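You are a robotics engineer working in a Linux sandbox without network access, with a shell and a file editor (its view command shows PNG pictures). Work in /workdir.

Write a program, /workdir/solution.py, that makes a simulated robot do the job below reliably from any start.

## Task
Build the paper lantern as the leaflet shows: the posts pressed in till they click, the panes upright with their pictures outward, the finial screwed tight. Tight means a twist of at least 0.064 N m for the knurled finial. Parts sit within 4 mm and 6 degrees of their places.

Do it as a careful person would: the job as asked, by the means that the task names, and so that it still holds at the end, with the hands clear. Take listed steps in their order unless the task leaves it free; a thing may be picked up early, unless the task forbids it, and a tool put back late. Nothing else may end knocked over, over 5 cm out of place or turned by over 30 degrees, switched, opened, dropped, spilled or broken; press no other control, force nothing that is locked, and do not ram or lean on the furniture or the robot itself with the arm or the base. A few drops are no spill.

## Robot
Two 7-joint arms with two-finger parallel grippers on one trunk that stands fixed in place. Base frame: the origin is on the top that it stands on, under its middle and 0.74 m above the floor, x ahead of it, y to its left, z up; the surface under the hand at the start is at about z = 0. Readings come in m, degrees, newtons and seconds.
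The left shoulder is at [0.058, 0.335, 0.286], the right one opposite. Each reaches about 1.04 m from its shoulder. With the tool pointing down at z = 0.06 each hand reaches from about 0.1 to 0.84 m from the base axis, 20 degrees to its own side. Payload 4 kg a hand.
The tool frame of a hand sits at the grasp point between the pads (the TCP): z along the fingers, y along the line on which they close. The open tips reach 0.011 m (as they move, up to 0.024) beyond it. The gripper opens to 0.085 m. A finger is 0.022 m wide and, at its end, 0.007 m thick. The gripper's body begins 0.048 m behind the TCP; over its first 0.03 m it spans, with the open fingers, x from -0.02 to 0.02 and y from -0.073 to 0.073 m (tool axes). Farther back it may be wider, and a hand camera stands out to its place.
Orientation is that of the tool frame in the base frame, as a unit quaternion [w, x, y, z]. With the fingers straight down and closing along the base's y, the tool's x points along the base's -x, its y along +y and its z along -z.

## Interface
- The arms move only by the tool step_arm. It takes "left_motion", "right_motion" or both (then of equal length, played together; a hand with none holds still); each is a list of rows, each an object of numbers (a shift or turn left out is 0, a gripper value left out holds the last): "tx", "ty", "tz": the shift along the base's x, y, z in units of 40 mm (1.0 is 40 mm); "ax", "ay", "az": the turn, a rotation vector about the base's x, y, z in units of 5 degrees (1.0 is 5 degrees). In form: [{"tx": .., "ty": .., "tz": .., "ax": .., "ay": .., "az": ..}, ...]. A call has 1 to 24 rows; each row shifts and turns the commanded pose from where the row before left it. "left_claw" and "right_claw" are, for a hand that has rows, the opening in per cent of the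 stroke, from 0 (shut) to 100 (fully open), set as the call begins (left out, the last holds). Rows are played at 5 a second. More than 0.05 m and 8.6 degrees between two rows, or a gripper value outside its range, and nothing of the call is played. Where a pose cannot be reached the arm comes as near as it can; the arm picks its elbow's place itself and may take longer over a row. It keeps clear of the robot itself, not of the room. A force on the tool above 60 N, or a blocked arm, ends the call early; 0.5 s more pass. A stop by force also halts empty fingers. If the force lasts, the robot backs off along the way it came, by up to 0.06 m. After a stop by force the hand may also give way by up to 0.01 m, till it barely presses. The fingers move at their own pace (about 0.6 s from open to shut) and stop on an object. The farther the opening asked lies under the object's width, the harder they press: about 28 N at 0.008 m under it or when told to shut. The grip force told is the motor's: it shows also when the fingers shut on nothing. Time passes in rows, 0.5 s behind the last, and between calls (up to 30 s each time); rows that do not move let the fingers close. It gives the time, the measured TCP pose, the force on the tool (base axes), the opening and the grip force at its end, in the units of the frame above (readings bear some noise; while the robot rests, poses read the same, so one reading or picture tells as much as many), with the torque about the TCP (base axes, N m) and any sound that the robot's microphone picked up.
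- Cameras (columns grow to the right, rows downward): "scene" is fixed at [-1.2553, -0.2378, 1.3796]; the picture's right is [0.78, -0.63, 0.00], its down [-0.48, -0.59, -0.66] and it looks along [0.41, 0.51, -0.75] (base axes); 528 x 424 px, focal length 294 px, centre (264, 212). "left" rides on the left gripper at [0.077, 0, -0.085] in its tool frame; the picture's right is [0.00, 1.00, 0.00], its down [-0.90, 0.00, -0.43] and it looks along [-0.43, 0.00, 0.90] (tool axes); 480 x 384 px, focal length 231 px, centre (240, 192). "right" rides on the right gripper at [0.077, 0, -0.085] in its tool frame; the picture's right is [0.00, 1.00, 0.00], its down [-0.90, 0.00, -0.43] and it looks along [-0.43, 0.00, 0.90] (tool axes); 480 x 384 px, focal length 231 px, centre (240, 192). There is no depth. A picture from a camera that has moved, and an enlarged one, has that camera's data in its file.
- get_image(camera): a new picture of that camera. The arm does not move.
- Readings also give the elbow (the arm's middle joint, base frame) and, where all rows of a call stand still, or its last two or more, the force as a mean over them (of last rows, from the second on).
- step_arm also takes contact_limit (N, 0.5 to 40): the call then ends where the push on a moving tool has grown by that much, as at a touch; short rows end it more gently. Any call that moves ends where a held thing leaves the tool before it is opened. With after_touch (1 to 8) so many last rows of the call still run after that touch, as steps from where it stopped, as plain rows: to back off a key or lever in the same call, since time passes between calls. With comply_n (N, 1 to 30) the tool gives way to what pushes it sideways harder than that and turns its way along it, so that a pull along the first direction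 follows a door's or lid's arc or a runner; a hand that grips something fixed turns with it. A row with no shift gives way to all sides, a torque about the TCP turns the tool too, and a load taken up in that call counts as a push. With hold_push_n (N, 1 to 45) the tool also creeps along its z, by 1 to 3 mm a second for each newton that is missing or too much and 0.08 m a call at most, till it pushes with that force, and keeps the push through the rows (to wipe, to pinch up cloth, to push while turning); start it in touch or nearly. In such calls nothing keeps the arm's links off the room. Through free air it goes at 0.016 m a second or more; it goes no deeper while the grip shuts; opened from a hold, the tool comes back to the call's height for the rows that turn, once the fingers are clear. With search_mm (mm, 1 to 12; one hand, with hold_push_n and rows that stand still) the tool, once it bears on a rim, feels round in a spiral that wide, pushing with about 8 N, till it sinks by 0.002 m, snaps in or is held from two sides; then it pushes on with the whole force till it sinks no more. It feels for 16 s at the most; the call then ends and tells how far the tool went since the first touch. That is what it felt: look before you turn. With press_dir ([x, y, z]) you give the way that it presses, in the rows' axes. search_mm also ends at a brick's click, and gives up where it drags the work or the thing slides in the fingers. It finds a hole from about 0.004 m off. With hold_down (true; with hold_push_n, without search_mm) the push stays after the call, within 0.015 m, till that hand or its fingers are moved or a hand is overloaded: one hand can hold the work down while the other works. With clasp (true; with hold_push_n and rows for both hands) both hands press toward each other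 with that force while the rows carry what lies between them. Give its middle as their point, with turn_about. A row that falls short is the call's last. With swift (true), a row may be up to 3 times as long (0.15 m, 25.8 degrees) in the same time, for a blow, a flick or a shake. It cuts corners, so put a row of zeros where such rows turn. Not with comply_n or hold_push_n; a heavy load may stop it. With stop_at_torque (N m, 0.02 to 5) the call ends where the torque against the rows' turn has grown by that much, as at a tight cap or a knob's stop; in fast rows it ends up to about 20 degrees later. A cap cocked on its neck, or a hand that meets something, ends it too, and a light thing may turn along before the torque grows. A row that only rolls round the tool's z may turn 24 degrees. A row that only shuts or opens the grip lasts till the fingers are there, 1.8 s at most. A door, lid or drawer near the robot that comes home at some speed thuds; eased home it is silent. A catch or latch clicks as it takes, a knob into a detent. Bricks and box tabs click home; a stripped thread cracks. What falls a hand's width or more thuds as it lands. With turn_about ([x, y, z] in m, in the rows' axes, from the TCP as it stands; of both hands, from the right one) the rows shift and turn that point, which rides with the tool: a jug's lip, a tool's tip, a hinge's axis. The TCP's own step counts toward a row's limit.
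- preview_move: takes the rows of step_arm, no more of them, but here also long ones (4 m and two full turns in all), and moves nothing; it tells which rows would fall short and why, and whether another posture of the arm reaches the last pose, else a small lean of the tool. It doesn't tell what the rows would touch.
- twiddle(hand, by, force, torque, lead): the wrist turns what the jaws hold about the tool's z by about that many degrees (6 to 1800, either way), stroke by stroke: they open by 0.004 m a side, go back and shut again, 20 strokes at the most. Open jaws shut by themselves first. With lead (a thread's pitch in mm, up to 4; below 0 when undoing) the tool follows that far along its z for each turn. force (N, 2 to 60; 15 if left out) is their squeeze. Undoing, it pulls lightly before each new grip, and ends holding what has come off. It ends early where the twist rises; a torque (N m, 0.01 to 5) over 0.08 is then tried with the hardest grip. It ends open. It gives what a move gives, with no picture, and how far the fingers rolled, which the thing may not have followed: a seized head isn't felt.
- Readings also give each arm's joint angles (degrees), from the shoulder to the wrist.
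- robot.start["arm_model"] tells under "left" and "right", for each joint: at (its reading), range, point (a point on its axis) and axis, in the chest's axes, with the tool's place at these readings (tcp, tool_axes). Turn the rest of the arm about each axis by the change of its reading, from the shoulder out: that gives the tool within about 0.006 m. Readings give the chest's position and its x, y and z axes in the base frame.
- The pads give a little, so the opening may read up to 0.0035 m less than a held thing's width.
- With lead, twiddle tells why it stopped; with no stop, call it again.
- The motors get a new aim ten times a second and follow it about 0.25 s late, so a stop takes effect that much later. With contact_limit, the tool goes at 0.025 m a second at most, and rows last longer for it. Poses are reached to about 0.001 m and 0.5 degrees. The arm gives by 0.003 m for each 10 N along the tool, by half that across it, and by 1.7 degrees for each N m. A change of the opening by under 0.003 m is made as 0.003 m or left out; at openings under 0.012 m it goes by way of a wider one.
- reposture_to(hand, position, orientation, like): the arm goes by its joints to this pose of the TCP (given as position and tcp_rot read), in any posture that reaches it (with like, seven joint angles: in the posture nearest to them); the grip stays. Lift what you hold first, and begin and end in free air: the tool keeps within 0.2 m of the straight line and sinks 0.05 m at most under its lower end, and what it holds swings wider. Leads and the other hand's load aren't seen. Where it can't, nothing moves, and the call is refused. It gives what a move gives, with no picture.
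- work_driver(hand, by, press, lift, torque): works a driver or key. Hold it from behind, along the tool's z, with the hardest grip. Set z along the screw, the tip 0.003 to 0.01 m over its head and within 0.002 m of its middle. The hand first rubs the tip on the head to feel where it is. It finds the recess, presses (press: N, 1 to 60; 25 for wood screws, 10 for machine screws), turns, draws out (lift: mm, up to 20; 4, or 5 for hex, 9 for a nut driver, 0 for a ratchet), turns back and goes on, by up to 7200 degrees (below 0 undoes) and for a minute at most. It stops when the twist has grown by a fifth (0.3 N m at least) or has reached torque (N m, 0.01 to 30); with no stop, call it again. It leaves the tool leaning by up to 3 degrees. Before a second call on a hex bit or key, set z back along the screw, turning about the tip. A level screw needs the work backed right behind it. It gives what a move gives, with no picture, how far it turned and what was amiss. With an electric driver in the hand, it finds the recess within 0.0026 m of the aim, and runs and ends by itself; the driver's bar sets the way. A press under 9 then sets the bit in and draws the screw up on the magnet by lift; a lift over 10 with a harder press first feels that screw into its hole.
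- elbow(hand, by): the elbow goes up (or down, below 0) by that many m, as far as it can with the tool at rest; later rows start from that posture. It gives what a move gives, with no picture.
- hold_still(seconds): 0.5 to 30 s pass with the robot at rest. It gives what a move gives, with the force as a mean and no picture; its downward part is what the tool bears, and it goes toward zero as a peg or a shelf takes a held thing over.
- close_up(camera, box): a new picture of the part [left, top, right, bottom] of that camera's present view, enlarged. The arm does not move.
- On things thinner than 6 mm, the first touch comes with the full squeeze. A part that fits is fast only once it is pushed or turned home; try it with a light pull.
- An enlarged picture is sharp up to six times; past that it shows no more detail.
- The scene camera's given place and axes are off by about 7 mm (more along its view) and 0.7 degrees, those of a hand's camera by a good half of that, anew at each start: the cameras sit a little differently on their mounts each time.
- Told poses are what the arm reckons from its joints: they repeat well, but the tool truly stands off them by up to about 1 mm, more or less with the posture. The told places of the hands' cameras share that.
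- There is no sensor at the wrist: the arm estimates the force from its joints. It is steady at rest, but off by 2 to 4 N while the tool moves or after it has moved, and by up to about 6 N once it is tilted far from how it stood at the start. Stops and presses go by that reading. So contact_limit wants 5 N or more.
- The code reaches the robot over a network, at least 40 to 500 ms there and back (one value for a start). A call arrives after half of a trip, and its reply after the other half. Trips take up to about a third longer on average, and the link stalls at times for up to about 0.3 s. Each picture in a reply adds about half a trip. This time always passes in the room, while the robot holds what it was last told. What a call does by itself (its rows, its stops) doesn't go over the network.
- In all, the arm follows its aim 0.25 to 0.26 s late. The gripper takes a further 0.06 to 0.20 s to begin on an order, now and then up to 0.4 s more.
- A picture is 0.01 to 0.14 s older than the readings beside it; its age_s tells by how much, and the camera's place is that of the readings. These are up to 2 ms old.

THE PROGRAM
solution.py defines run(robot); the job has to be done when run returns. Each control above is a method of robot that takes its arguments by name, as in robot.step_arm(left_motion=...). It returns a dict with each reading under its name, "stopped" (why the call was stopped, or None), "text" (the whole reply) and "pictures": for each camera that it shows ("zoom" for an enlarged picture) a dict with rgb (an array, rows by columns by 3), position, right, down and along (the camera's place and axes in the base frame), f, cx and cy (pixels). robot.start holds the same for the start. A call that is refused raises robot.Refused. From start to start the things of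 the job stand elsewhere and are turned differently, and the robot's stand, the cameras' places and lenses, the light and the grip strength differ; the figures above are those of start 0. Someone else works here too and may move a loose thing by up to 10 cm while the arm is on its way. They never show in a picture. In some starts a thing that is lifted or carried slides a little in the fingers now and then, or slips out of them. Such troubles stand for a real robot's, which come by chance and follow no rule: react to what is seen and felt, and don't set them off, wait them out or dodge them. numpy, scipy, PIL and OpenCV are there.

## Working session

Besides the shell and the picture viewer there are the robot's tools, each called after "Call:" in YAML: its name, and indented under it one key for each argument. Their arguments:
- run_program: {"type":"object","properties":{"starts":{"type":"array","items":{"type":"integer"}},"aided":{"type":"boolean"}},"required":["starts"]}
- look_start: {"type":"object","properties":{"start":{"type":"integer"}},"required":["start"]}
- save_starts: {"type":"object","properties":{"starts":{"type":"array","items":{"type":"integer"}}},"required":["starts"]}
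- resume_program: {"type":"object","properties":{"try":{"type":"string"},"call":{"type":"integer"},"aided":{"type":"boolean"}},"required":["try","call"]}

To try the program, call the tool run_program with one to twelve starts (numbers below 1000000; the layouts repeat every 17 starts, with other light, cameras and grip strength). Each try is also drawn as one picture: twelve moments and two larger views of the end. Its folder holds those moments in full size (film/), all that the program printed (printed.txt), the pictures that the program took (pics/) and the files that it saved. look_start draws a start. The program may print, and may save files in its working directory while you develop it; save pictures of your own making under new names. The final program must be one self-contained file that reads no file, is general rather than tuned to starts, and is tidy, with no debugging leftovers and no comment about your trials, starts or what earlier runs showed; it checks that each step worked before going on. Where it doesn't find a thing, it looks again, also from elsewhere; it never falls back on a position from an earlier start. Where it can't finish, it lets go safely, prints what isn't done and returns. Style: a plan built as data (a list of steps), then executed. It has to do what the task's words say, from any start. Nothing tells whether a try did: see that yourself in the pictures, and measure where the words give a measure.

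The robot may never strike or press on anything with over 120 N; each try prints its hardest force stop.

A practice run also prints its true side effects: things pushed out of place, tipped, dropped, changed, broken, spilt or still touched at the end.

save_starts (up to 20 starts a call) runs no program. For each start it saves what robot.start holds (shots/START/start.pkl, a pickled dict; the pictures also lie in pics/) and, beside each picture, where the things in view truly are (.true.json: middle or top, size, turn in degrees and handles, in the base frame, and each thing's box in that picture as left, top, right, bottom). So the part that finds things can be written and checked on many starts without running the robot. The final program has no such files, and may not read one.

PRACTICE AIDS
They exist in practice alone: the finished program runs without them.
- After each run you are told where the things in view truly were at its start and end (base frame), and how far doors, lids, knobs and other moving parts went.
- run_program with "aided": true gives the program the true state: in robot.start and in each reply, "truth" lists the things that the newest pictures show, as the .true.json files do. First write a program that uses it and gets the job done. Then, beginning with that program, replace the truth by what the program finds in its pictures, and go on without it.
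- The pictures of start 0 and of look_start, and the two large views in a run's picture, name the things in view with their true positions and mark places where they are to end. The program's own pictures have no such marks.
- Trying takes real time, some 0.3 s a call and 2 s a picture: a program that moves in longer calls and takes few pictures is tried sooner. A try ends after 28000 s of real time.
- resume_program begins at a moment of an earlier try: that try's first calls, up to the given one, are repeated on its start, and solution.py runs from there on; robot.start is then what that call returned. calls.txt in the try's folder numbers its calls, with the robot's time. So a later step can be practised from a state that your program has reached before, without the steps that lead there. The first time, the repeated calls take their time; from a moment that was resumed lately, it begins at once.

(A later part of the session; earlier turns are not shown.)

Call:
run_program:
  starts: [209,215,218,219,221,222]
  aided: true

```text
start 209: the program ran to its end; ended at 778 s after 478 calls; force stops 0; side effects: none; picture: runs/028_start209/film.png
truly, at the start (base frame, m): star pane middle [0.281, 0.302, 0.058], turned -101.0 degrees; tree pane middle [0.186, 0.202, 0.058], turned -101.0 degrees; house pane middle [0.264, 0.187, 0.058], turned -101.0 degrees; lantern roof middle [0.417, -0.19, 0.029], turned 179.0 degrees; grooved post middle [0.25, -0.196, 0.069], turned -122.0 degrees; grooved post middle [0.301, -0.228, 0.069], turned -122.0 degrees; grooved post middle [0.219, -0.247, 0.069], turned -122.0 degrees; lantern base middle [0.3, 0.0, 0.013], turned -90.0 degrees; leaflet middle [0.593, -0.025, 0.133], turned -90.0 degrees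; teal pen cap middle [0.501, -0.674, 0.036], turned 90.0 degrees; pane rack middle [0.233, 0.252, 0.011], turned -101.0 degrees; brass ring middle [0.56, -0.674, 0.016], turned 90.0 degrees; post rack middle [0.26, -0.237, 0.011], turned -122.0 degrees; peg board middle [0.53, -0.7, 0.012], turned 90.0 degrees; folded pink t-shirt middle [0.539, 0.335, 0.031], turned 91.0 degrees; folded pink t-shirt middle [0.54, 0.344, 0.01], turned 89.0 degrees
truly, at the end (base frame, m): battery tea light middle [0.288, 0.012, 0.031], turned 66.0 degrees; star pane middle [0.281, 0.302, 0.058], turned -101.0 degrees; tree pane middle [0.186, 0.202, 0.058], turned -101.0 degrees; moon pane middle [0.208, 0.316, 0.058], turned -101.0 degrees; house pane middle [0.264, 0.187, 0.058], turned -101.0 degrees; lantern roof middle [0.417, -0.19, 0.029], turned 179.0 degrees; grooved post middle [0.255, 0.045, 0.073], turned -89.0 degrees; grooved post middle [0.345, 0.045, 0.073], turned -90.0 degrees; grooved post middle [0.345, -0.045, 0.073], turned -90.0 degrees; grooved post middle [0.255, -0.045, 0.073], turned -90.0 degrees; knurled finial middle [0.449, -0.41, 0.016], turned 103.0 degrees; teal pen cap middle [0.501, -0.674, 0.036], turned 90.0 degrees
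pressing in post 4: the post does not find its socket
pressing in post 4: the post does not find its socket
setting in the tea light: the tea light is not seen in its place
setting in the tea light: no hand gets at the tea light
setting in the tea light: the tea light is not seen in its place
setting in the tea light: no hand gets at the tea light
setting in the tea light: no hand gets at the tea light
setting in the tea light: no hand gets at the tea light
setting in the tea light: the tea light is not seen in its place
setting in the tea light: no hand gets at the tea light
setting in the tea light: no hand gets at the tea light
setting in the tea light: no hand gets at the tea light
Not done: setting in the tea light; spoil tea; setting in the tea light; spoil tea; setting in the tea light; spoil finial; standing the finial up; spoil finial; standing the finial up; spoil finial; standing the finial up; spoil finial; standing the finial up

start 215: the program ran to its end; ended at 1252 s after 821 calls; force stops 0; side effects: none; picture: runs/028_start215/film.png
truly, at the start (base frame, m): battery tea light middle [0.195, 0.117, 0.019], turned -164.0 degrees; star pane middle [0.27, 0.354, 0.058], turned -67.0 degrees; tree pane middle [0.247, 0.219, 0.058], turned -67.0 degrees; house pane middle [0.321, 0.25, 0.058], turned -67.0 degrees; lantern roof middle [0.411, -0.245, 0.029], turned -162.0 degrees; grooved post middle [0.162, -0.122, 0.069], turned -78.0 degrees; grooved post middle [0.221, -0.11, 0.069], turned -78.0 degrees; grooved post middle [0.234, -0.168, 0.069], turned -78.0 degrees; knurled finial middle [0.436, 0.02, 0.012], turned -177.0 degrees; folded pink t-shirt middle [0.539, 0.335, 0.031], turned 91.0 degrees; folded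 pink t-shirt middle [0.54, 0.343, 0.01], turned 89.0 degrees; leaflet middle [0.604, -0.02, 0.133], turned -90.0 degrees; pane rack middle [0.259, 0.287, 0.011], turned -67.0 degrees; lantern base middle [0.3, 0.0, 0.013], turned -90.0 degrees; post rack middle [0.198, -0.145, 0.011], turned -78.0 degrees
truly, at the end (base frame, m): battery tea light middle [0.292, 0.008, 0.033], turned 118.0 degrees; star pane middle [0.27, 0.354, 0.058], turned -67.0 degrees; tree pane middle [0.247, 0.219, 0.058], turned -67.0 degrees; moon pane middle [0.202, 0.326, 0.058], turned -67.0 degrees; house pane middle [0.321, 0.25, 0.058], turned -67.0 degrees; lantern roof middle [0.411, -0.245, 0.029], turned -162.0 degrees; grooved post middle [0.255, -0.045, 0.073], turned -90.0 degrees; grooved post middle [0.345, -0.045, 0.073], turned -90.0 degrees; grooved post middle [0.255, 0.045, 0.073], turned -90.0 degrees; grooved post middle [0.345, 0.045, 0.073], turned -90.0 degrees; knurled finial middle [0.491, -0.441, 0.016], turned 90.0 degrees; teal pen cap middle [0.501, -0.674, 0.036], turned 90.0 degrees; pink t-shirt middle [0.529, 0.683, 0.03], its own corners (two of the hem, then the upper outer ends) [[0.564, 0.672, 0.002], [0.554, 0.614, 0.002], [0.573, 0.651, 0.023], [0.494, 0.683, 0.002]], the middle of its top edge [0.496, 0.62, 0.002], 21% lying open
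setting in the tea light: the tea light is not seen in its place
setting in the tea light: the tea light is nowhere to be seen
setting in the tea light: the tea light is not seen in its place
setting in the tea light: the tea light is nowhere to be seen
setting in the tea light: the tea light is not seen in its place
setting in the tea light: the tea light is nowhere to be seen
setting in the tea light: the tea light is not seen in its place
setting in the tea light: the tea light is nowhere to be seen
setting in the tea light: the tea light is not seen in its place
setting in the tea light: the tea light is nowhere to be seen
Not done: setting in the tea light; spoil tea; setting in the tea light; spoil tea; setting in the tea light; spoil finial; standing the finial up; spoil finial; standing the finial up; spoil finial; standing the finial up; spoil finial; standing the finial up

start 218: the program ran to its end; ended at 1443 s after 878 calls; force stops 0; side effects: lantern finial was dropped, not set down; picture: runs/028_start218/film.png
truly, at the start (base frame, m): lantern roof middle [0.42, -0.187, 0.029], turned -89.0 degrees; grooved post middle [0.258, -0.25, 0.069], turned -95.0 degrees; grooved post middle [0.317, -0.256, 0.069], turned -95.0 degrees; grooved post middle [0.252, -0.31, 0.069], turned -95.0 degrees; grooved post middle [0.312, -0.316, 0.069], turned -95.0 degrees; leaflet middle [0.604, -0.02, 0.133], turned -90.0 degrees; post rack middle [0.285, -0.283, 0.011], turned -95.0 degrees; lantern base middle [0.3, 0.0, 0.013], turned -90.0 degrees; folded pink t-shirt middle [0.539, 0.335, 0.031], turned 91.0 degrees; folded pink t-shirt middle [0.54, 0.344, 0.01], turned 89.0 degrees; teal pen cap middle [0.501, -0.674, 0.036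], turned 90.0 degrees; pane rack middle [0.253, 0.249, 0.011], turned -125.0 degrees; brass ring middle [0.56, -0.674, 0.016], turned 90.0 degrees
truly, at the end (base frame, m): battery tea light middle [0.294, -0.008, 0.039], turned 151.0 degrees; star pane middle [0.317, 0.275, 0.058], turned -125.0 degrees; tree pane middle [0.19, 0.222, 0.058], turned -125.0 degrees; moon pane middle [0.256, 0.318, 0.058], turned -125.0 degrees; house pane middle [0.256, 0.177, 0.058], turned -125.0 degrees; lantern roof middle [0.41, -0.217, 0.029], turned -99.0 degrees; grooved post middle [0.248, -0.053, 0.073], turned -91.0 degrees; grooved post middle [0.248, 0.037, 0.073], turned -91.0 degrees; grooved post middle [0.338, -0.054, 0.073], turned -92.0 degrees; grooved post middle [0.338, 0.036, 0.073], turned -90.0 degrees; knurled finial middle [0.475, -0.149, 0.012], turned 99.0 degrees; teal pen cap middle [0.501, -0.674, 0.036], turned 90.0 degrees; pink t-shirt middle [0.528, 0.684, 0.03], its own corners (two of the hem, then the upper outer ends) [[0.563, 0.672, 0.002], [0.554, 0.614, 0.002], [0.573, 0.651, 0.023], [0.494, 0.683, 0.002]], the middle of its top edge [0.496, 0.62, 0.002], 21% lying open
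setting in the tea light: the tea light is not seen in its place
setting in the tea light: the tea light is not seen in its place
standing the finial up: the finial has left the fingers
standing the finial up: the fingers missed the finial
standing the finial up: no hand gets at the finial
standing the finial up: no hand gets at the finial
standing the finial up: no hand gets at the finial
standing the finial up: no hand gets at the finial
standing the finial up: no hand gets at the finial
standing the finial up: no hand gets at the finial
standing the finial up: no hand gets at the finial
standing the finial up: the finial has left the fingers
standing the finial up: no hand gets at the finial
Not done: standing the finial up; spoil finial; standing the finial up

start 219: the program ran to its end; ended at 1724 s after 905 calls; force stops 0; side effects: none; picture: runs/028_start219/film.png
truly, at the start (base frame, m): battery tea light middle [0.39, -0.076, 0.019], turned 7.0 degrees; star pane middle [0.244, 0.033, 0.058], turned -122.0 degrees; lantern roof middle [0.43, -0.446, 0.029], turned -89.0 degrees; grooved post middle [0.258, -0.369, 0.069], turned -110.0 degrees; grooved post middle [0.314, -0.39, 0.069], turned -110.0 degrees; grooved post middle [0.237, -0.425, 0.069], turned -110.0 degrees; grooved post middle [0.293, -0.446, 0.069], turned -110.0 degrees; knurled finial middle [0.284, -0.596, 0.012], turned -95.0 degrees; lantern base middle [0.3, -0.2, 0.013], turned -90.0 degrees; pane rack middle [0.182, 0.004, 0.011], turned -122.0 degrees; leaflet middle [0.604, -0.22, 0.133], turned -90.0 degrees; folded pink t-shirt middle [0.539, 0.135, 0.031], turned 91.0 degrees; folded pink t-shirt middle [0.54, 0.144, 0.01], turned 89.0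 degrees; post rack middle [0.275, -0.408, 0.011], turned -110.0 degrees
truly, at the end (base frame, m): battery tea light middle [0.276, -0.142, 0.04], turned 98.0 degrees; star pane middle [0.244, 0.033, 0.058], turned -122.0 degrees; tree pane middle [0.119, -0.025, 0.058], turned -122.0 degrees; moon pane middle [0.181, 0.073, 0.058], turned -122.0 degrees; house pane middle [0.187, -0.068, 0.058], turned -122.0 degrees; lantern roof middle [0.43, -0.446, 0.029], turned -89.0 degrees; grooved post middle [0.345, -0.245, 0.073], turned -91.0 degrees; grooved post middle [0.255, -0.155, 0.073], turned -90.0 degrees; grooved post middle [0.345, -0.155, 0.073], turned -91.0 degrees; grooved post middle [0.255, -0.245, 0.073], turned -90.0 degrees; pink t-shirt middle [0.529, 0.484, 0.03], its own corners (two of the hem, then the upper outer ends) [[0.563, 0.472, 0.002], [0.554, 0.414, 0.002], [0.573, 0.451, 0.023], [0.494, 0.483, 0.002]], the middle of its top edge [0.496, 0.42, 0.002], 21% lying open
pressing in post 2: the post has left the fingers
pressing in post 2: the right hand did not arrive: stopped in row 1 (right hand): the held thing left the tool; the commanded pose is now the measured one
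setting in the tea light: the tea light is not seen in its place
setting in the tea light: the tea light has left the fingers
setting in the tea light: no hand can bring the tea light to its place
setting in the tea light: no hand can bring the tea light to its place
spoil tea: the tea light has left the fingers
spoil tea: no hand can take the tea light where it is
spoil tea: no hand can take the tea light where it is
spoil tea: no hand can take the tea light where it is
spoil tea: no hand can take the tea light where it is
spoil tea: no hand can take the tea light where it is
spoil tea: no hand can take the tea light where it is
spoil tea: no hand can take the tea light where it is
spoil tea: no hand can take the tea light where it is
spoil tea: no hand can take the tea light where it is
Not done: spoil tea; setting in the tea light; spoil finial; standing the finial up; spoil finial; standing the finial up; spoil finial; standing the finial up; spoil finial; standing the finial up

start 221: the program ran to its end; ended at 3221 s after 1797 calls; force stops 0; side effects: none; picture: runs/028_start221/film.png
truly, at the start (base frame, m): battery tea light middle [0.337, 0.007, 0.019], turned 74.0 degrees; star pane middle [0.427, 0.345, 0.058], turned -157.0 degrees; tree pane middle [0.291, 0.368, 0.058], turned -157.0 degrees; moon pane middle [0.398, 0.413, 0.058], turned -157.0 degrees; house pane middle [0.323, 0.294, 0.058], turned -157.0 degrees; lantern roof middle [0.211, -0.069, 0.029], turned -117.0 degrees; grooved post middle [0.075, 0.158, 0.069], turned -120.0 degrees; grooved post middle [0.127, 0.128, 0.069], turned -120.0 degrees; grooved post middle [0.045, 0.106, 0.069], turned -120.0 degrees; grooved post middle [0.097, 0.076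, 0.069], turned -120.0 degrees; knurled finial middle [0.209, -0.229, 0.012], turned 171.0 degrees; leaflet middle [0.483, -0.088, 0.133], turned -135.0 degrees; pane rack middle [0.359, 0.356, 0.011], turned -157.0 degrees; lantern base middle [0.283, 0.141, 0.013], turned -135.0 degrees; post rack middle [0.086, 0.117, 0.011], turned -120.0 degrees; folded pink t-shirt middle [0.689, 0.209, 0.031], turned 46.0 degrees
truly, at the end (base frame, m): battery tea light middle [0.401, 0.05, 0.013], turned -84.0 degrees; star pane middle [0.427, 0.345, 0.058], turned -157.0 degrees; tree pane middle [0.291, 0.368, 0.058], turned -157.0 degrees; moon pane middle [0.398, 0.413, 0.058], turned -157.0 degrees; house pane middle [0.323, 0.294, 0.058], turned -157.0 degrees; lantern roof middle [0.135, -0.104, 0.029], turned -119.0 degrees; grooved post middle [0.283, 0.205, 0.073], turned -135.0 degrees; grooved post middle [0.219, 0.141, 0.073], turned -135.0 degrees; grooved post middle [0.347, 0.142, 0.073], turned -135.0 degrees; grooved post middle [0.283, 0.078, 0.073], turned -135.0 degrees; knurled finial middle [0.551, 0.419, 0.016], turned 119.0 degrees
setting in the tea light: the tea light does not sit right
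setting in the tea light: no hand gets at the tea light
setting in the tea light: the fingers missed the tea light
setting in the tea light: the tea light is not seen in its place
setting in the tea light: no hand can bring the tea light to its place
setting in the tea light: no hand can bring the tea light to its place
setting in the tea light: no hand can bring the tea light to its place
setting in the tea light: no hand can bring the tea light to its place
setting in the tea light: no hand can bring the tea light to its place
setting in the tea light: no hand can bring the tea light to its place
setting in the tea light: no hand can bring the tea light to its place
setting in the tea light: no hand can bring the tea light to its place
setting in the tea light: no hand can bring the tea light to its place
Not done: setting in the tea light; spoil tea; setting in the tea light; spoil finial; standing the finial up; spoil finial; standing the finial up; spoil finial; standing the finial up; spoil finial; standing the finial up

start 222: the program ran to its end; ended at 777 s after 512 calls; force stops 0; side effects: none; picture: runs/028_start222/film.png
truly, at the start (base frame, m): battery tea light middle [0.242, -0.278, 0.019], turned 176.0 degrees; star pane middle [0.268, 0.406, 0.058], turned -90.0 degrees; tree pane middle [0.194, 0.29, 0.058], turned -90.0 degrees; moon pane middle [0.194, 0.406, 0.058], turned -90.0 degrees; house pane middle [0.274, 0.29, 0.058], turned -90.0 degrees; lantern roof middle [0.378, -0.084, 0.029], turned -174.0 degrees; grooved post middle [0.211, -0.047, 0.069], turned -126.0 degrees; grooved post middle [0.259, -0.082, 0.069], turned -126.0 degrees; grooved post middle [0.176, -0.096, 0.069], turned -126.0 degrees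; grooved post middle [0.224, -0.131, 0.069], turned -126.0 degrees; knurled finial middle [0.437, 0.181, 0.012], turned 46.0 degrees; leaflet middle [0.604, 0.08, 0.133], turned -90.0 degrees; folded pink t-shirt middle [0.539, 0.435, 0.031], turned 91.0 degrees; folded pink t-shirt middle [0.54, 0.443, 0.01], turned 89.0 degrees; lantern base middle [0.3, 0.1, 0.013], turned -90.0 degrees; post rack middle [0.218, -0.089, 0.011], turned -126.0 degrees
truly, at the end (base frame, m): battery tea light middle [0.55, -0.361, 0.019], turned -94.0 degrees; star pane middle [0.268, 0.406, 0.058], turned -90.0 degrees; tree pane middle [0.194, 0.29, 0.058], turned -90.0 degrees; moon pane middle [0.194, 0.406, 0.058], turned -90.0 degrees; house pane middle [0.274, 0.29, 0.058], turned -90.0 degrees; lantern roof middle [0.378, -0.084, 0.029], turned -174.0 degrees; grooved post middle [0.345, 0.055, 0.073], turned -90.0 degrees; grooved post middle [0.345, 0.145, 0.073], turned -90.0 degrees; grooved post middle [0.255, 0.055, 0.073], turned -90.0 degrees; grooved post middle [0.255, 0.145, 0.073], turned -90.0 degrees; knurled finial middle [0.45, -0.381, 0.016], turned 101.0 degrees; teal pen cap middle [0.501, -0.574, 0.036], turned 90.0 degrees; leaflet middle [0.296, -0.785, 0.133], turned 90.0 degrees; folded pink t-shirt middle [0.539, 0.435, 0.031], turned 91.0 degrees; peg board middle [0.53, -0.6, 0.012], turned 90.0 degrees; brass ring middle [0.56, -0.574, 0.016], turned 90.0 degrees
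setting in the tea light: the tea light is not seen in its place
setting in the tea light: the tea light has left the fingers
setting in the tea light: the tea light is not seen in its place
setting in the tea light: the tea light has left the fingers
setting in the tea light: the tea light does not sit right
setting in the tea light: the tea light and its place are not seen clearly
setting in the tea light: the tea light and its place are not seen clearly
setting in the tea light: the tea light and its place are not seen clearly
setting in the tea light: the tea light rests on the rim of its seat
setting in the tea light: the tea light rests on the rim of its seat
Not done: setting in the tea light; spoil tea; setting in the tea light; spoil tea; setting in the tea light; spoil finial; standing the finial up; spoil finial; standing the finial up; spoil finial; standing the finial up; spoil finial; standing the finial up
```

```bash
cd /workdir; ls; wc -l src/*.py; ls -d runs/* 2>/dev/null | tail -20; cat build.sh; cat lg.sh
```

```text
build.sh
chk.py
cstat.py
dat.py
devtail.py
dv.py
ed.py
lc.sh
lg.sh
lib0.py
log.txt
mm.py
mont.py
my
o_cal.py
o_col.py
o_exp.py
o_f2.py
o_feas.py
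o_fig.py
o_fin.py
o_fin2.py
o_gr.py
o_lay.py
o_lost.py
o_map.py
o_mc.py
o_over.py
o_shape.py
o_shape2.py
o_side.py
o_slips.py
o_sur.py
o_tea.py
o_top.py
o_tpl.py
off.py
pics
runs
shots
solution.py
src
start0
t_survey.py
tab.py
tile.py
tr.py
   151 src/00_head.py
   334 src/10_shapes.py
   529 src/20_sight.py
   293 src/30_hand.py
   506 src/40_scene.py
   819 src/50_job.py
  2632 total
runs/026_start196
runs/026_start201
runs/026_start203
runs/026_start204
runs/026_start205
runs/026_start206
runs/027_start207
runs/027_start209
runs/027_start210
runs/027_start211
runs/027_start214
runs/027_start215
runs/027_start216
runs/027_start217
runs/028_start209
runs/028_start215
runs/028_start218
runs/028_start219
runs/028_start221
runs/028_start222
#!/bin/bash
# build.sh [final]
cd /workdir
if [ "$1" = final ]; then cat src/*.py > solution.py; else cat src/*.py devtail.py $@ > solution.py; fi
python3 -c "import ast;ast.parse(open('solution.py').read())" && (python3 -m pyflakes solution.py 2>/dev/null | head); wc -l solution.py
#!/bin/bash
# lg.sh run_start [from-pattern] [lines] : log without call lines
f=runs/$1/log.txt
if [ -n "$2" ]; then awk -v p="$2" 'index($0,p){f=1} f' $f; else cat $f; fi | grep -v '^      #' | cut -c1-${W:-170} | head -${3:-60}
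```

```bash
cd /workdir; cat src/50_job.py
```

```text
# ---------------------------------------------------------------- the job

HOVER = 0.07
RELEASE = 0.014
PANE_ENTRY = 107 * MM
SEAT_TOLERANCE = (3 * MM, 4.5)
TIGHT = 0.1


class Job(Workplace):
    """Takes the parts and fits them to the lantern."""

    def __init__(self, robot):
        super().__init__(robot)
        self.clicked = set()

    # ------------------------------------------------------------ taking a part

    def unease(self, hand, pose):
        """The price of a tool pose for the arm; infinite where it cannot be reached."""
        tilt = angle_between(pose[:3, 2], -UP)
        if tilt > 92 or (strain := max(hand.strain(pose), hand.strain(raised(pose, 0.1)))) > 0.92:
            return math.inf
        reach, _, roll, _ = hand.posture(pose)
        slant = tilt / 90 + (tilt / 60) ** 2
        return strain + slant + ((reach - 0.43) / 0.3) ** 2 + (roll / 400) ** 2

    def crowding(self, poses, openings, obstacles):
        """The price of tool poses for their nearness to obstacles; infinite where they touch."""
        least = math.inf
        for pose, opening in itertools.product(poses, openings):
            anywhere, body = clearance(pose, opening, obstacles)
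            if anywhere < 0:
                return math.inf
            least = min(least, body)
        return max(0.0, 1.0 - least / 0.015)

    def bystanders(self, hand, part):
        """All that a hand has to keep off while it works with a part."""
        return self.known(part) + self.rig.stand + [self.terrain, self.rig.other(hand).parked]

    def taking_price(self, hand, part, grasp):
        pose, others = grasp.on(part), self.bystanders(hand, part)
        coming = [pose @ shift(z=-back) for back in (0, 0.03, HOVER)]
        giver = part.holder.body() if part.holder else []
        snug = grasp.width + 5 * MM
        return max(self.crowding(coming, (snug, grasp.open_width), others + [part] + giver),
                   self.crowding([raised(pose, 0.04), raised(pose, 0.1)], [snug], others))

    def putting_price(self, hand, part, grasp, place):
        poses = [raised(place @ grasp.pose, height) for height in (0, 0.03, 0.07, 0.12)]
        others = self.bystanders(hand, part) + [fixed(part.name, part.solids, place)]
        return self.crowding(poses, (grasp.width + 5 * MM, grasp.width + RELEASE), others)

    def grasp_plans(self, part, grasps, places):
        """Hands, grasps and places for taking a part and putting it there, the easiest first.

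        The costly checks for room are made only for the plans that get to the head of the queue.
        """
        queue, serial = [], itertools.count()

        def offer(price, *plan):
            if price < math.inf:
                heapq.heappush(queue, (price, next(serial), plan))

        for hand, grasp in itertools.product(self.free_hands(), grasps):
            skew = 0.0 if part.holder else 6 * (part.world @ grasp.pose)[2, 1] ** 2
            offer(grasp.price + self.unease(hand, grasp.on(part)) + skew, hand, grasp, None, False)
        while queue:
            price, _, (hand, grasp, place, checked) = heapq.heappop(queue)
            if checked:
                yield hand, grasp, place
            elif place is not None:
                price += self.putting_price(hand, part, grasp, place)
                offer(price, hand, grasp, place, True)
            else:
                price += self.taking_price(hand, part, grasp)
                for place in places if price < math.inf else ():
                    effort = self.unease(hand, place @ grasp.pose) + gap(part.world, place)[1] / 900
                    offer(price + effort, hand, grasp, place, False)

    def hover_over(self, part, grasps, places):
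        """Brings a hand over a part by the easiest plan that its arm can see through."""
        tries = collections.Counter()
        for hand, grasp, place in self.grasp_plans(part, grasps, places):
            kind = hand, grasp.pose[:3, :3].tobytes()
            tries[kind] += 1
            if tries[kind] > 3:
                continue
            if len(tries) > 10:
                break
            if not part.holder:
                self.park(self.rig.other(hand))
            taking, putting = grasp.on(part), place @ grasp.pose
            lifted = raised(taking, 0.08)
            onward = [taking, lifted, *hand.easiest_way(lifted, raised(putting, 0.08)), putting]
            if self.travel(hand, taking @ shift(z=-HOVER), grasp.open_width, onward):
                return hand, grasp, place
        raise NoGrasp(f"no hand can take the {part.name} where it is")

    def refind(self, part):
        """Looks for a part again: first on the lantern or in the rack that it belongs to."""
        if part.holder:
            raise Trouble(f"the {part.name} is not seen where the other hand holds it")
        if part.carrier is self.base:
            self.find_lantern()
            if self.seen_in_place(part, self.close_views(part)):
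                return
        for parts, rack, slots in self.racks():
            if part in parts:
                self.read_rack(parts, rack, slots)
                if part.carrier is rack:
                    return
        part.forget()
        self.locate(part)

    def recheck(self, hand, part):
        """How far the hand's camera finds a part from where it was thought to be."""
        expected = part.pose
        view = hand.look(part.extent, 1.15 + 0.015 / part.radius)
        if self.refine(part, [view], self.looseness(part), 10 * MM) < GOOD_FIT:
            part.pose = expected
            return math.inf
        return gap(expected, part.pose)[0]

    def approach(self, part, grasps, places):
        """Brings the open fingers around a part; gives the hand, the grasp and the place."""
        if part.pose is None:
            self.refind(part)
        for _ in range(5):
            hand, grasp, place = self.hover_over(part, grasps, places())
            miss = self.recheck(hand, part)
            if miss < 8 * MM:
                goal = grasp.on(part)
                hand.move(goal @ shift(z=-0.045), step=0.02)
                if hand.feel(goal, step=5 * MM, force=9.0):
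                    miss = math.inf
                else:
                    hand.home_in(goal, [0, 0, 0.01], 0.8 * MM)
                    miss = self.recheck(hand, part)
                if miss < 5 * MM:
                    return hand, grasp, place
                hand.move(goal @ shift(z=-HOVER), step=0.02)
            if miss == math.inf:
                self.refind(part)
        raise Trouble(f"the fingers do not get around the {part.name}")

    def take(self, part, grasps, places):
        """Takes a part from where it rests, or from the other hand.

        Gives the place, of those that are alike, that suits the grasp.
        """
        hand, grasp, place = self.approach(part, grasps, places)
        if grasp.plunge:
            hand.feel(hand.aim @ shift(z=grasp.plunge), step=2 * MM, force=5.0)
        hand.set_opening(grasp.clasp)
        if not hand.holds(grasp):
            self.back_off(hand, grasp)
            if not part.holder:
                part.forget()
            raise Trouble(f"the fingers missed the {part.name}")
        giver, passing = part.holder, part.grasp
        part.pose, part.carrier, hand.held = inverse(grasp.pose), hand, part
        part.grasp, part.askew, part.presumed = grasp, False, False
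        if giver:
            giver.held = None
            self.back_off(giver, passing)
            self.park(giver)
        else:
            self.draw_out(hand)
        return place

    def back_off(self, hand, grasp):
        hand.set_opening(grasp.open_width)
        hand.move(hand.aim @ shift(z=-HOVER), step=0.02)

    def draw_out(self, hand):
        """Slowly lifts the held part clear of all things; one that leans is set straight."""
        part = hand.held
        pose, dots = hand.aim @ part.pose, part.solids[0].dots(0.012)
        if pose[2, 2] > 0.99:
            pose = moved(pose, spin=np.degrees(np.cross(pose[:3, 2], UP)))
        lift, others = 0.03, self.known(hand)
        while lift < 0.13 and room(apply(raised(pose, lift), dots), others).min() < 5 * MM:
            lift += 0.01
        way = [raised(pose, height) @ part.grasp.pose for height in (4 * MM, lift)]
        if hand.can_follow(way + [raised(way[-1], 0.05)]):
            hand.move(*way, step=0.01)
        else:
            self.rise(hand, lift, 0.01)

    # ------------------------------------------------------------ getting a better hold

    def awkwardness(self, hand, part, tool, opening):
        """The price of a tool pose at a part on the table, for the arm and for want of room."""
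        price, others = self.unease(hand, tool), self.bystanders(hand, part)
        if price < math.inf:
            price += self.crowding([raised(tool, 4 * MM)], [opening], others)
        return price

    def standing_places(self, part):
        return [shift(*spot) @ turn(z=angle) for spot in self.free_spots(part) for angle in ROUND]

    def lying_places(self, part):
        """Poses for a part on the free table from which a slanted hand takes it most easily."""
        rest = part.resting(90)
        tools = [rest @ grasp.pose for grasp in part.grasps]
        tools = [tool for tool in tools if angle_between(tool[:3, 2], -np.array([1, 0, 1])) < 5]

        def price(spot):
            return max(min(self.awkwardness(hand, part, shift(*roll) @ spot @ tool, STROKE)
                           for hand in self.rig.hands for tool in tools)
                       for roll in itertools.product((-0.015, 0.015), repeat=2))

        spots = [spot for spot in self.standing_places(part) if gap(spot, part.world)[0] > 0.06]
        return [spot @ rest for spot in sorted(spots, key=price)[:6]]

    def set_down(self, hand, place):
        self.must_travel(hand, raised(place, 0.04) @ inverse(hand.held.pose))
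        self.lower(hand, raised(place, -1.5 * MM), force=10.0)
        self.let_go(hand, place, None)

    def put_away(self, hand):
        """Sets the held part down on a free spot of the table."""
        part = hand.held
        rests = [part.resting(tilt) for tilt in (0, 90, -90)]
        places = [spot @ rest for spot in self.standing_places(part) for rest in rests]

        def price(place):
            return self.awkwardness(hand, part, place @ inverse(part.pose), hand.opening)

        if min(map(price, places), default=math.inf) == math.inf:
            raise Trouble(f"there is no free spot for the {part.name}")
        self.set_down(hand, min(places, key=price))

    def put_straight_down(self, hand):
        hand.resync()
        hand.feel(raised(hand.aim, -hand.held.extent[:, 2].min()), step=5 * MM)
        self.let_go(hand, hand.held.world, None)

    def move_aside(self, part, grasps, places):
        """Takes a part to one of some places on the table, and finds it there."""
        place = self.take(part, grasps, places)
        self.set_down(part.holder, place)
        if not self.inspect(part):
            self.locate(part)

    def stand_aside(self, part):
        self.move_aside(part, part.grasps, lambda: self.standing_places(part))

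    def lay_aside(self, part):
        self.move_aside(part, part.grasps, lambda: self.lying_places(part))

    def fish_out(self, part):
        """Takes a small part out of a tight corner, by any hold, and puts it down as it is."""
        def places():
            return [spot @ part.grounded(part.world) for spot in self.standing_places(part)]

        self.move_aside(part, part.rough_grasps(), places)

    def slides(self, part):
        """Level shifts that meet no obstacle and give a lying part more room, the best first."""
        things = self.known(part) + self.rig.stand
        others = things + [self.terrain]
        dots = apply(raised(part.world, 2 * MM), part.solids[0].dots(0.01))
        least = min(room(dots, others).min(), 0.0) - 2.5 * MM

        def price(offset):
            flat = (dots + offset) * [1, 1, 0]
            low = min(thing.distance(flat + 0.01 * UP).min() for thing in things)
            high = room(np.array([(part.middle + offset) * [1, 1, 0] + 0.1 * UP]), others)[0]
            cramp = max(0.03 - low, 0) / 0.015 + max(0.1 - high, 0) / 0.02
            return cramp + np.linalg.norm(offset) / 0.1

        found = []
        for angle in range(0, 360, 15):
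            for length in np.arange(1, 16) * 0.01:
                offset = apply(turn(z=angle), [length, 0, 0])
                if room(dots + offset, others).min() < least or (part.middle + offset)[0] < 0.12:
                    break
                if price(offset) < price(0 * offset) - 0.3:
                    found.append((price(offset), offset))
        return [offset for _, offset in sorted(found, key=lambda pair: pair[0])]

    def pressing_poses(self, part):
        """Hands and tool poses for pressing on a lying part with shut fingers, the best first."""
        sky, dots, found = part.middle + UP, gripper_dots(0)[0], []
        asides = np.array([(0, 0, 0), (0, 0, 1), (0, 0, -1), (0, 1, 0), (0, -1, 0)])
        asides = asides * 0.6 * (part.corners.max(0) - part.centre)
        rays = apply(part.world, part.centre + asides) - sky
        for aside, depth, ray in zip(asides, part.entry(sky, rays), rays):
            if depth == math.inf:
                continue
            for heading, lean, side in itertools.product(ROUND, (0, 20, 40), (-20, 0, 20)):
                attitude = pointing_down(heading, -lean) @ turn(x=side)
                tips = apply(attitude, dots)
                lowest = tips[tips[:, 2] < tips[:, 2].min() + MM].mean(axis=0)
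                tool = shift(*sky + depth * ray - lowest) @ attitude
                found += [(self.unease(hand, tool) + np.linalg.norm(aside) / 0.04, hand, tool)
                          for hand in self.rig.hands]
        for price, hand, tool in sorted(found, key=lambda entry: entry[0]):
            poses, others = [raised(tool, MM), raised(tool, 0.05)], self.bystanders(hand, part)
            if price < math.inf and self.crowding(poses, [0.0], others) < 1:
                yield hand, tool

    def drag_plans(self, part):
        """Hands, tool poses and shifts for sliding a lying part into the open."""
        starts = list(itertools.islice(self.pressing_poses(part), 40))
        drop = part.extent[:, 2].min() * UP
        for offset, (hand, tool) in itertools.product(self.slides(part)[:30], starts):
            way = [moved(tool, share * (offset - drop)) for share in (0.25, 0.5, 0.75, 1)]
            others = self.bystanders(hand, part)
            if (self.unease(hand, way[-1]) < math.inf
                    and all(clearance(pose, 0.0, others)[1] > 0 for pose in way)):
                yield hand, tool, offset

    def drag_clear(self, part):
        """Slides a part that lies too close to other things, under the shut fingers."""
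        for hand, tool, offset in itertools.islice(self.drag_plans(part), 0, 40, 5):
< truncated lines 320-482 >
...     """Leads the held part through poses until it touches something."""
        tools = [goal @ inverse(hand.held.pose) for goal in goals]
        return hand.feel(*tools, step=step, force=force)

    def height_over(self, part, seat):
        return part.world[2, 3] - seat[2, 3]

    # ------------------------------------------------------------ seating it

    def seat_post(self, hand, seat):
        part, clicks = hand.held, self.rig.clicks
        self.steer(hand, raised(seat, 14.5 * MM), 0.5 * MM)
        self.lower(hand, raised(seat, -1 * MM))
        for force, options in ((8, {}), (12, {"search_mm": 3})):
            if self.rig.clicks == clicks and self.height_over(part, seat) > 8 * MM:
                hand.press(force, **options)
        if self.rig.clicks == clicks:
            if self.height_over(part, seat) > 7 * MM:
                raise Trouble("the post does not find its socket")
            hand.press(20, [STILL] * 8)
        if self.rig.clicks > clicks:
            self.clicked.add(part)

    def push_home(self, post):
        """Presses on a post's top with the shut fingers, for more force than a grip can pass on."""
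        top = apply(post.world, [0, 0, post.corners[:, 2].max()])
        hand, clicks = self.hands_by_distance(top)[0], self.rig.clicks
        goal = moved(plumb(hand.pose), top + tip_reach(0.0) * UP - hand.pose[:3, 3])
        self.must_travel(hand, raised(goal, 0.04))
        hand.move(raised(goal, 0.015), step=0.02, opening=0.0)
        hand.feel(raised(goal, -2 * MM))
        for force in (30, 38, 45):
            if self.rig.clicks == clicks:
                hand.press(force, [STILL] * 8)
        if self.rig.clicks > clicks:
            self.clicked.add(post)
        hand.move(raised(goal, 0.05), step=0.02)

    def seat_plainly(self, hand, seat, entry):
        """Sets a part down into or onto its seat."""
        part = hand.held
        self.steer(hand, raised(seat, entry + 3 * MM), 0.6 * MM)
        self.lower(hand, raised(seat, -2 * MM), step=2 * MM, force=5.0)
        if self.height_over(part, seat) > 0.5 * entry:
            hand.press(6)
        if self.height_over(part, seat) > 0.6 * entry:
            raise Trouble(f"the {part.name} rests on the rim of its seat")

    def seat_pane(self, hand, seat):
        """Dips one corner of the pane into its groove, leans it in there, and lowers the rest."""
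        part = hand.held
        corner = shift(y=part.corners[:, 1].max())
        slant = corner @ turn(x=-4) @ inverse(corner)

        def slanted(sideways, height):
            return seat @ shift(y=sideways * MM, z=height * MM) @ slant

        self.steer(hand, slanted(-1.2, 110), 0.5 * MM)
        way = [slanted(-1.2, 101.5), slanted(1.0, 101.5), slanted(0.8, 95), raised(seat, 85 * MM)]
        if not self.lower(hand, *way, step=2 * MM, force=7.0):
            self.lower(hand, raised(seat, -2 * MM), step=5 * MM, force=8.0)
        if 2 * MM < self.height_over(part, seat) < 90 * MM:
            hand.press(8, [STILL] * 10)
        if self.height_over(part, seat) > 0.025:
            raise Trouble(f"the {part.name} sticks in the grooves")

    def seat_finial(self, hand, seat):
        """Feels the top of the stud with the finial's rim, then finds where it sinks below that."""
        def height(x, y):
            goal = moved(seat, (turn(z=azimuth(hand.pose[:3, 1])) @ [y, x, 0, 0])[:3] * MM)
            if self.height_over(hand.held, goal) < 5 * MM:
                hand.move(raised(hand.aim, 4 * MM), step=2 * MM)
            self.steer(hand, raised(goal, 7 * MM), 0.4 * MM)
            self.lower(hand, raised(goal, -4 * MM), step=2 * MM, force=5.0)
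            hand.press(6, [STILL] * 6)
            return hand.pose[2, 3]

        stud, spots = height(0, 7), ((0, 0), (2, 0), (-2, 0), (0, 2), (0, -2))
        if not any(height(*spot) < stud - 1.5 * MM for spot in spots):
            raise Trouble("the finial does not go onto its stud")

    def let_go(self, hand, seat, carrier):
        """Leaves the held part on the lantern or the table and draws the fingers clear of it."""
        part, hand.held = hand.held, None
        part.pose, part.carrier = seat, None
        part.attach(carrier)
        hand.set_opening(part.grasp.width + RELEASE)
        hand.resync()
        lowest = apply(hand.pose, gripper_dots(round(hand.opening / MM))[0])[:, 2].min()
        hand.move(raised(hand.aim, max(part.extent[:, 2].max() + 0.03 - lowest, 0.05)), step=0.015)

    def close_views(self, part):
        hand, along = self.nearest_hand(part.middle), part.world[:3, 0] * isinstance(part, Pane)
        return self.tour(hand, [part], (0.3, 0.3), (-25, -10), along=along)

    def seen_in_place(self, part, views):
        """Fits a part on the lantern to the views; tells whether they show it."""
        marks = [mark for mark in self.framework() if mark is not part]
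        unknowns = [Unknown(self.base, (1.5, 1.5, 0.5, 0.1, 0.1, 0.7))]
        unknowns += [Unknown(view, (1, 1, 1, 0.1, 0.1, 0.1)) for view in views[1:]]
        unknowns += [Unknown(part, (1.5, 1.5, 2, 1.5, 1.5, 0 if part.round else 2))]
        if views and fit(views, [part, *marks], unknowns, self.known(), 8 * MM)[part] > GOOD_FIT:
            if not isinstance(part, Pane):
                return True
            if self.shows_top(part, views):
                self.read_picture(part, views)
                return True
        for unknown in unknowns:
            unknown.set(np.zeros(6))
        return False

    def confirm(self, part, place):
        """Checks by eye that a part sits in its place; in doubt from two more sides."""
        def sits(views):
            part.pose = place
            if not self.seen_in_place(part, views):
                return None
            distance, angle = gap(part.pose, place)
            return distance < SEAT_TOLERANCE[0] and angle < SEAT_TOLERANCE[1]

        points = np.vstack([part.extent, self.surroundings(part, place)])
        hands = self.hands_by_distance(part.middle)
        if not part.presumed and sits([hand.look(points, 1.25) for hand in hands]):
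            return
        verdict = sits(self.close_views(part))
        if verdict is None:
            self.find_lantern()
            verdict = sits(self.close_views(part))
        if verdict is None:
            part.forget()
            raise Trouble(f"the {part.name} is not seen in its place")
        if not verdict:
            part.attach(None)
            raise Trouble(f"the {part.name} does not sit right")

    def transfer(self, part, places, entry, seat):
        """Takes a part to one of some places on the lantern, seats it there and lets go of it."""
        def targets():
            return [] if part.doubtful else [self.base.world @ place for place in places]

        def price(target):
            tool = target @ inverse(part.pose)
            return self.unease(part.holder, tool) + gap(target, part.world)[1] / 200

        target = min(targets(), key=price) if part.ready else None
        if target is None or price(target) == math.inf:
            target = self.take(part, part.grasps, targets)
        hand, place = part.holder, inverse(self.base.world) @ target
        self.line_up(hand, place, entry)
        seat(hand, self.base.world @ place)
        self.let_go(hand, self.base.world @ place, self.base)

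    def regroove(self, pane):
        """Stands a pane in any free grooves, either way round, to take it anew from there."""
        free = [place for place in PANE_PLACES.values()
                if all(gap(place, part.pose)[0] > 0.02 for part in self.load(self.base))]
        free += [place @ turn(z=180) for place in free]
        self.transfer(pane, free, PANE_ENTRY, self.seat_pane)
        pane.attach(None)

    def improve(self, part):
        """Brings a part into a better position to be taken, by the simplest means that serves."""
        if part.round:
            means = [self.stand_aside, self.lay_aside, self.fish_out]
        else:
            means = [self.regroove] if isinstance(part, Pane) else []
            means += [self.hand_round if part.passing else self.stand_aside]
            means += [self.drag_clear] if part.carrier is None else []
        for action in means:
            with contextlib.suppress(NoGrasp):
                action(part)
                return
        if part.holder:
            self.put_away(part.holder)
        else:
            part.forget()
        raise Trouble(f"no hand gets at the {part.name}")

    def install(self, part, place, entry, seat):
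        """Brings a part to its place; by way of another one if no grasp suits both ends."""
        if part.lost_near(self.base.world @ place):
            # It is looked for by turns right in its place and all around.
            part.presumed = not part.presumed
            if part.presumed:
                part.pose, part.carrier = place, self.base
                return
        angles = [0] if isinstance(part, Pane) else range(0, 360, max(part.period, 30))
        places = [place @ turn(z=angle) for angle in angles]
        if part.holder and not part.ready:
            self.hold_out(part)
        for _ in range(5):
            with contextlib.suppress(NoGrasp):
                self.transfer(part, places, entry, seat)
                return
            self.improve(part)
        raise Trouble(f"no hand can bring the {part.name} to its place")

    def put_in_place(self, part, place, entry, seat=None):
        if part.carrier is not self.base:
            seat = seat or functools.partial(self.seat_plainly, entry=entry)
            self.install(part, place, entry, seat)
        self.confirm(part, place)

    # ------------------------------------------------------------ the steps

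    def read_posts(self):
        self.read_rack(*self.racks()[0])

    def read_panes(self):
        self.read_rack(*self.racks()[1])

    def stand_finial_up(self):
        if self.finial.holder:
            self.put_away(self.finial.holder)
        if self.finial.pose is None or not self.inspect(self.finial):
            self.locate(self.finial)
        for _ in range(5):
            if not self.finial.upright:
                self.improve(self.finial)
        if not self.finial.upright:
            raise Trouble("the finial does not stay standing")

    def fit_post(self, index):
        post = self.posts[index]
        if post.carrier is not self.base:
            self.install(post, SOCKETS[index], 12 * MM, self.seat_post)
        if post not in self.clicked:
            self.confirm(post, SOCKETS[index] @ shift(z=1 * MM))
            self.push_home(post)
        if post not in self.clicked:
            raise Trouble("the post has not clicked")
        post.pose = SOCKETS[index]

    def fit_tea_light(self):
        self.put_in_place(self.tea_light, TEA_LIGHT_PLACE, 6 * MM)

    def fit_pane(self, picture, side):
        self.put_in_place(self.panes[picture], PANE_PLACES[side], PANE_ENTRY, self.seat_pane)

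    def fit_roof(self):
        self.put_in_place(self.roof, ROOF_PLACE, 8 * MM)
        # From above, the lantern is now to be told by its roof.
        self.base.solids.append(placed(self.roof.solids[0], self.roof.pose))
        self.base.paint = self.roof.paint

    def fit_finial(self):
        self.put_in_place(self.finial, self.roof.pose @ FINIAL_LOOSE, 3 * MM, self.seat_finial)

    def tighten_finial(self):
        finial = self.finial
        if finial.carrier is not self.base:
            self.fit_finial()
        hand, _, _ = self.approach(finial, finial.steep_grasps, lambda: [finial.world])
        stops = []
        while len(stops) < 12 and stops[-2:] != [True, True]:
            reply = self.rig.call("twiddle", hand=hand.name, by=60 if any(stops[-1:]) else 360,
                                  lead=1.0, force=15, torque=TIGHT)
            stops.append("torque asked" in str(reply["stopped"]))
        hand.resync()
        hand.move(raised(hand.aim, 0.06), step=0.015)
        self.confirm(finial, self.roof.pose @ FINIAL_HOME)
        if stops[-2:] != [True, True]:
            raise Trouble("the finial does not get tight")

    def stand_clear(self):
        for hand in self.rig.hands:
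            self.park(hand)

    def recover(self):
        """After trouble: forgets a part that has slipped out, and lifts the hands into free air."""
        for hand in self.rig.hands:
            hand.resync()
            if hand.held and not hand.holds(hand.held.grasp):
                hand.held.forget()
                hand.held = None
            other = self.rig.other(hand)
            if other.held and gap(hand.pose, other.pose)[0] < 0.2:
                hand.move(hand.aim @ shift(z=-HOVER), step=0.015)
            lowest = hand.held.extent[:, 2].min() if hand.held else hand.pose[2, 3] - 0.025
            if lowest < 0.16:
                self.rise(hand, 0.16 - lowest)

    def give_up(self):
        """Sets down what the hands hold and takes them away."""
        with contextlib.suppress(Trouble):
            self.recover()
        means = self.put_away, self.put_straight_down
        for hand, action in itertools.product(self.rig.hands, means):
            with contextlib.suppress(Trouble):
                if hand.held:
                    action(hand)
        self.stand_clear()


PLAN = [
    ("finding the parts", Job.take_stock),
    ("calibrating the left camera", Job.calibrate, "left"),
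    ("calibrating the right camera", Job.calibrate, "right"),
    ("finding the posts", Job.read_posts),
    ("standing the finial up", Job.stand_finial_up),
    *((f"pressing in post {index + 1}", Job.fit_post, index) for index in range(4)),
    ("setting in the tea light", Job.fit_tea_light),
    ("finding the panes", Job.read_panes),
    ("sliding in the house pane", Job.fit_pane, "house", "back"),
    ("sliding in the moon pane", Job.fit_pane, "moon", "left"),
    ("sliding in the tree pane", Job.fit_pane, "tree", "right"),
    ("sliding in the star pane", Job.fit_pane, "star", "front"),
    ("putting on the roof", Job.fit_roof),
    ("putting on the finial", Job.fit_finial),
    ("screwing the finial tight", Job.tighten_finial),
    ("standing clear", Job.stand_clear),
]
ATTEMPTS, BUMPS = 10, 3


def carry_out(job, name, action, *arguments):
    """Tries a step until it works; tells whether it did."""
    for attempt in range(ATTEMPTS):
        try:
            if attempt:
                job.recover()
            action(job, *arguments)
            return True
        except Trouble as trouble:
            print(f"{name}: {trouble}")
            if job.rig.bumps >= BUMPS:
                break
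    return False


def run(robot):
    job = Job(robot)
    for index, step in enumerate(PLAN):
        if not carry_out(job, *step):
            carry_out(job, "letting go", Job.give_up)
            print("Not done:", "; ".join(name for name, *_ in PLAN[index:]))
            return
    print("The lantern is built.")
```

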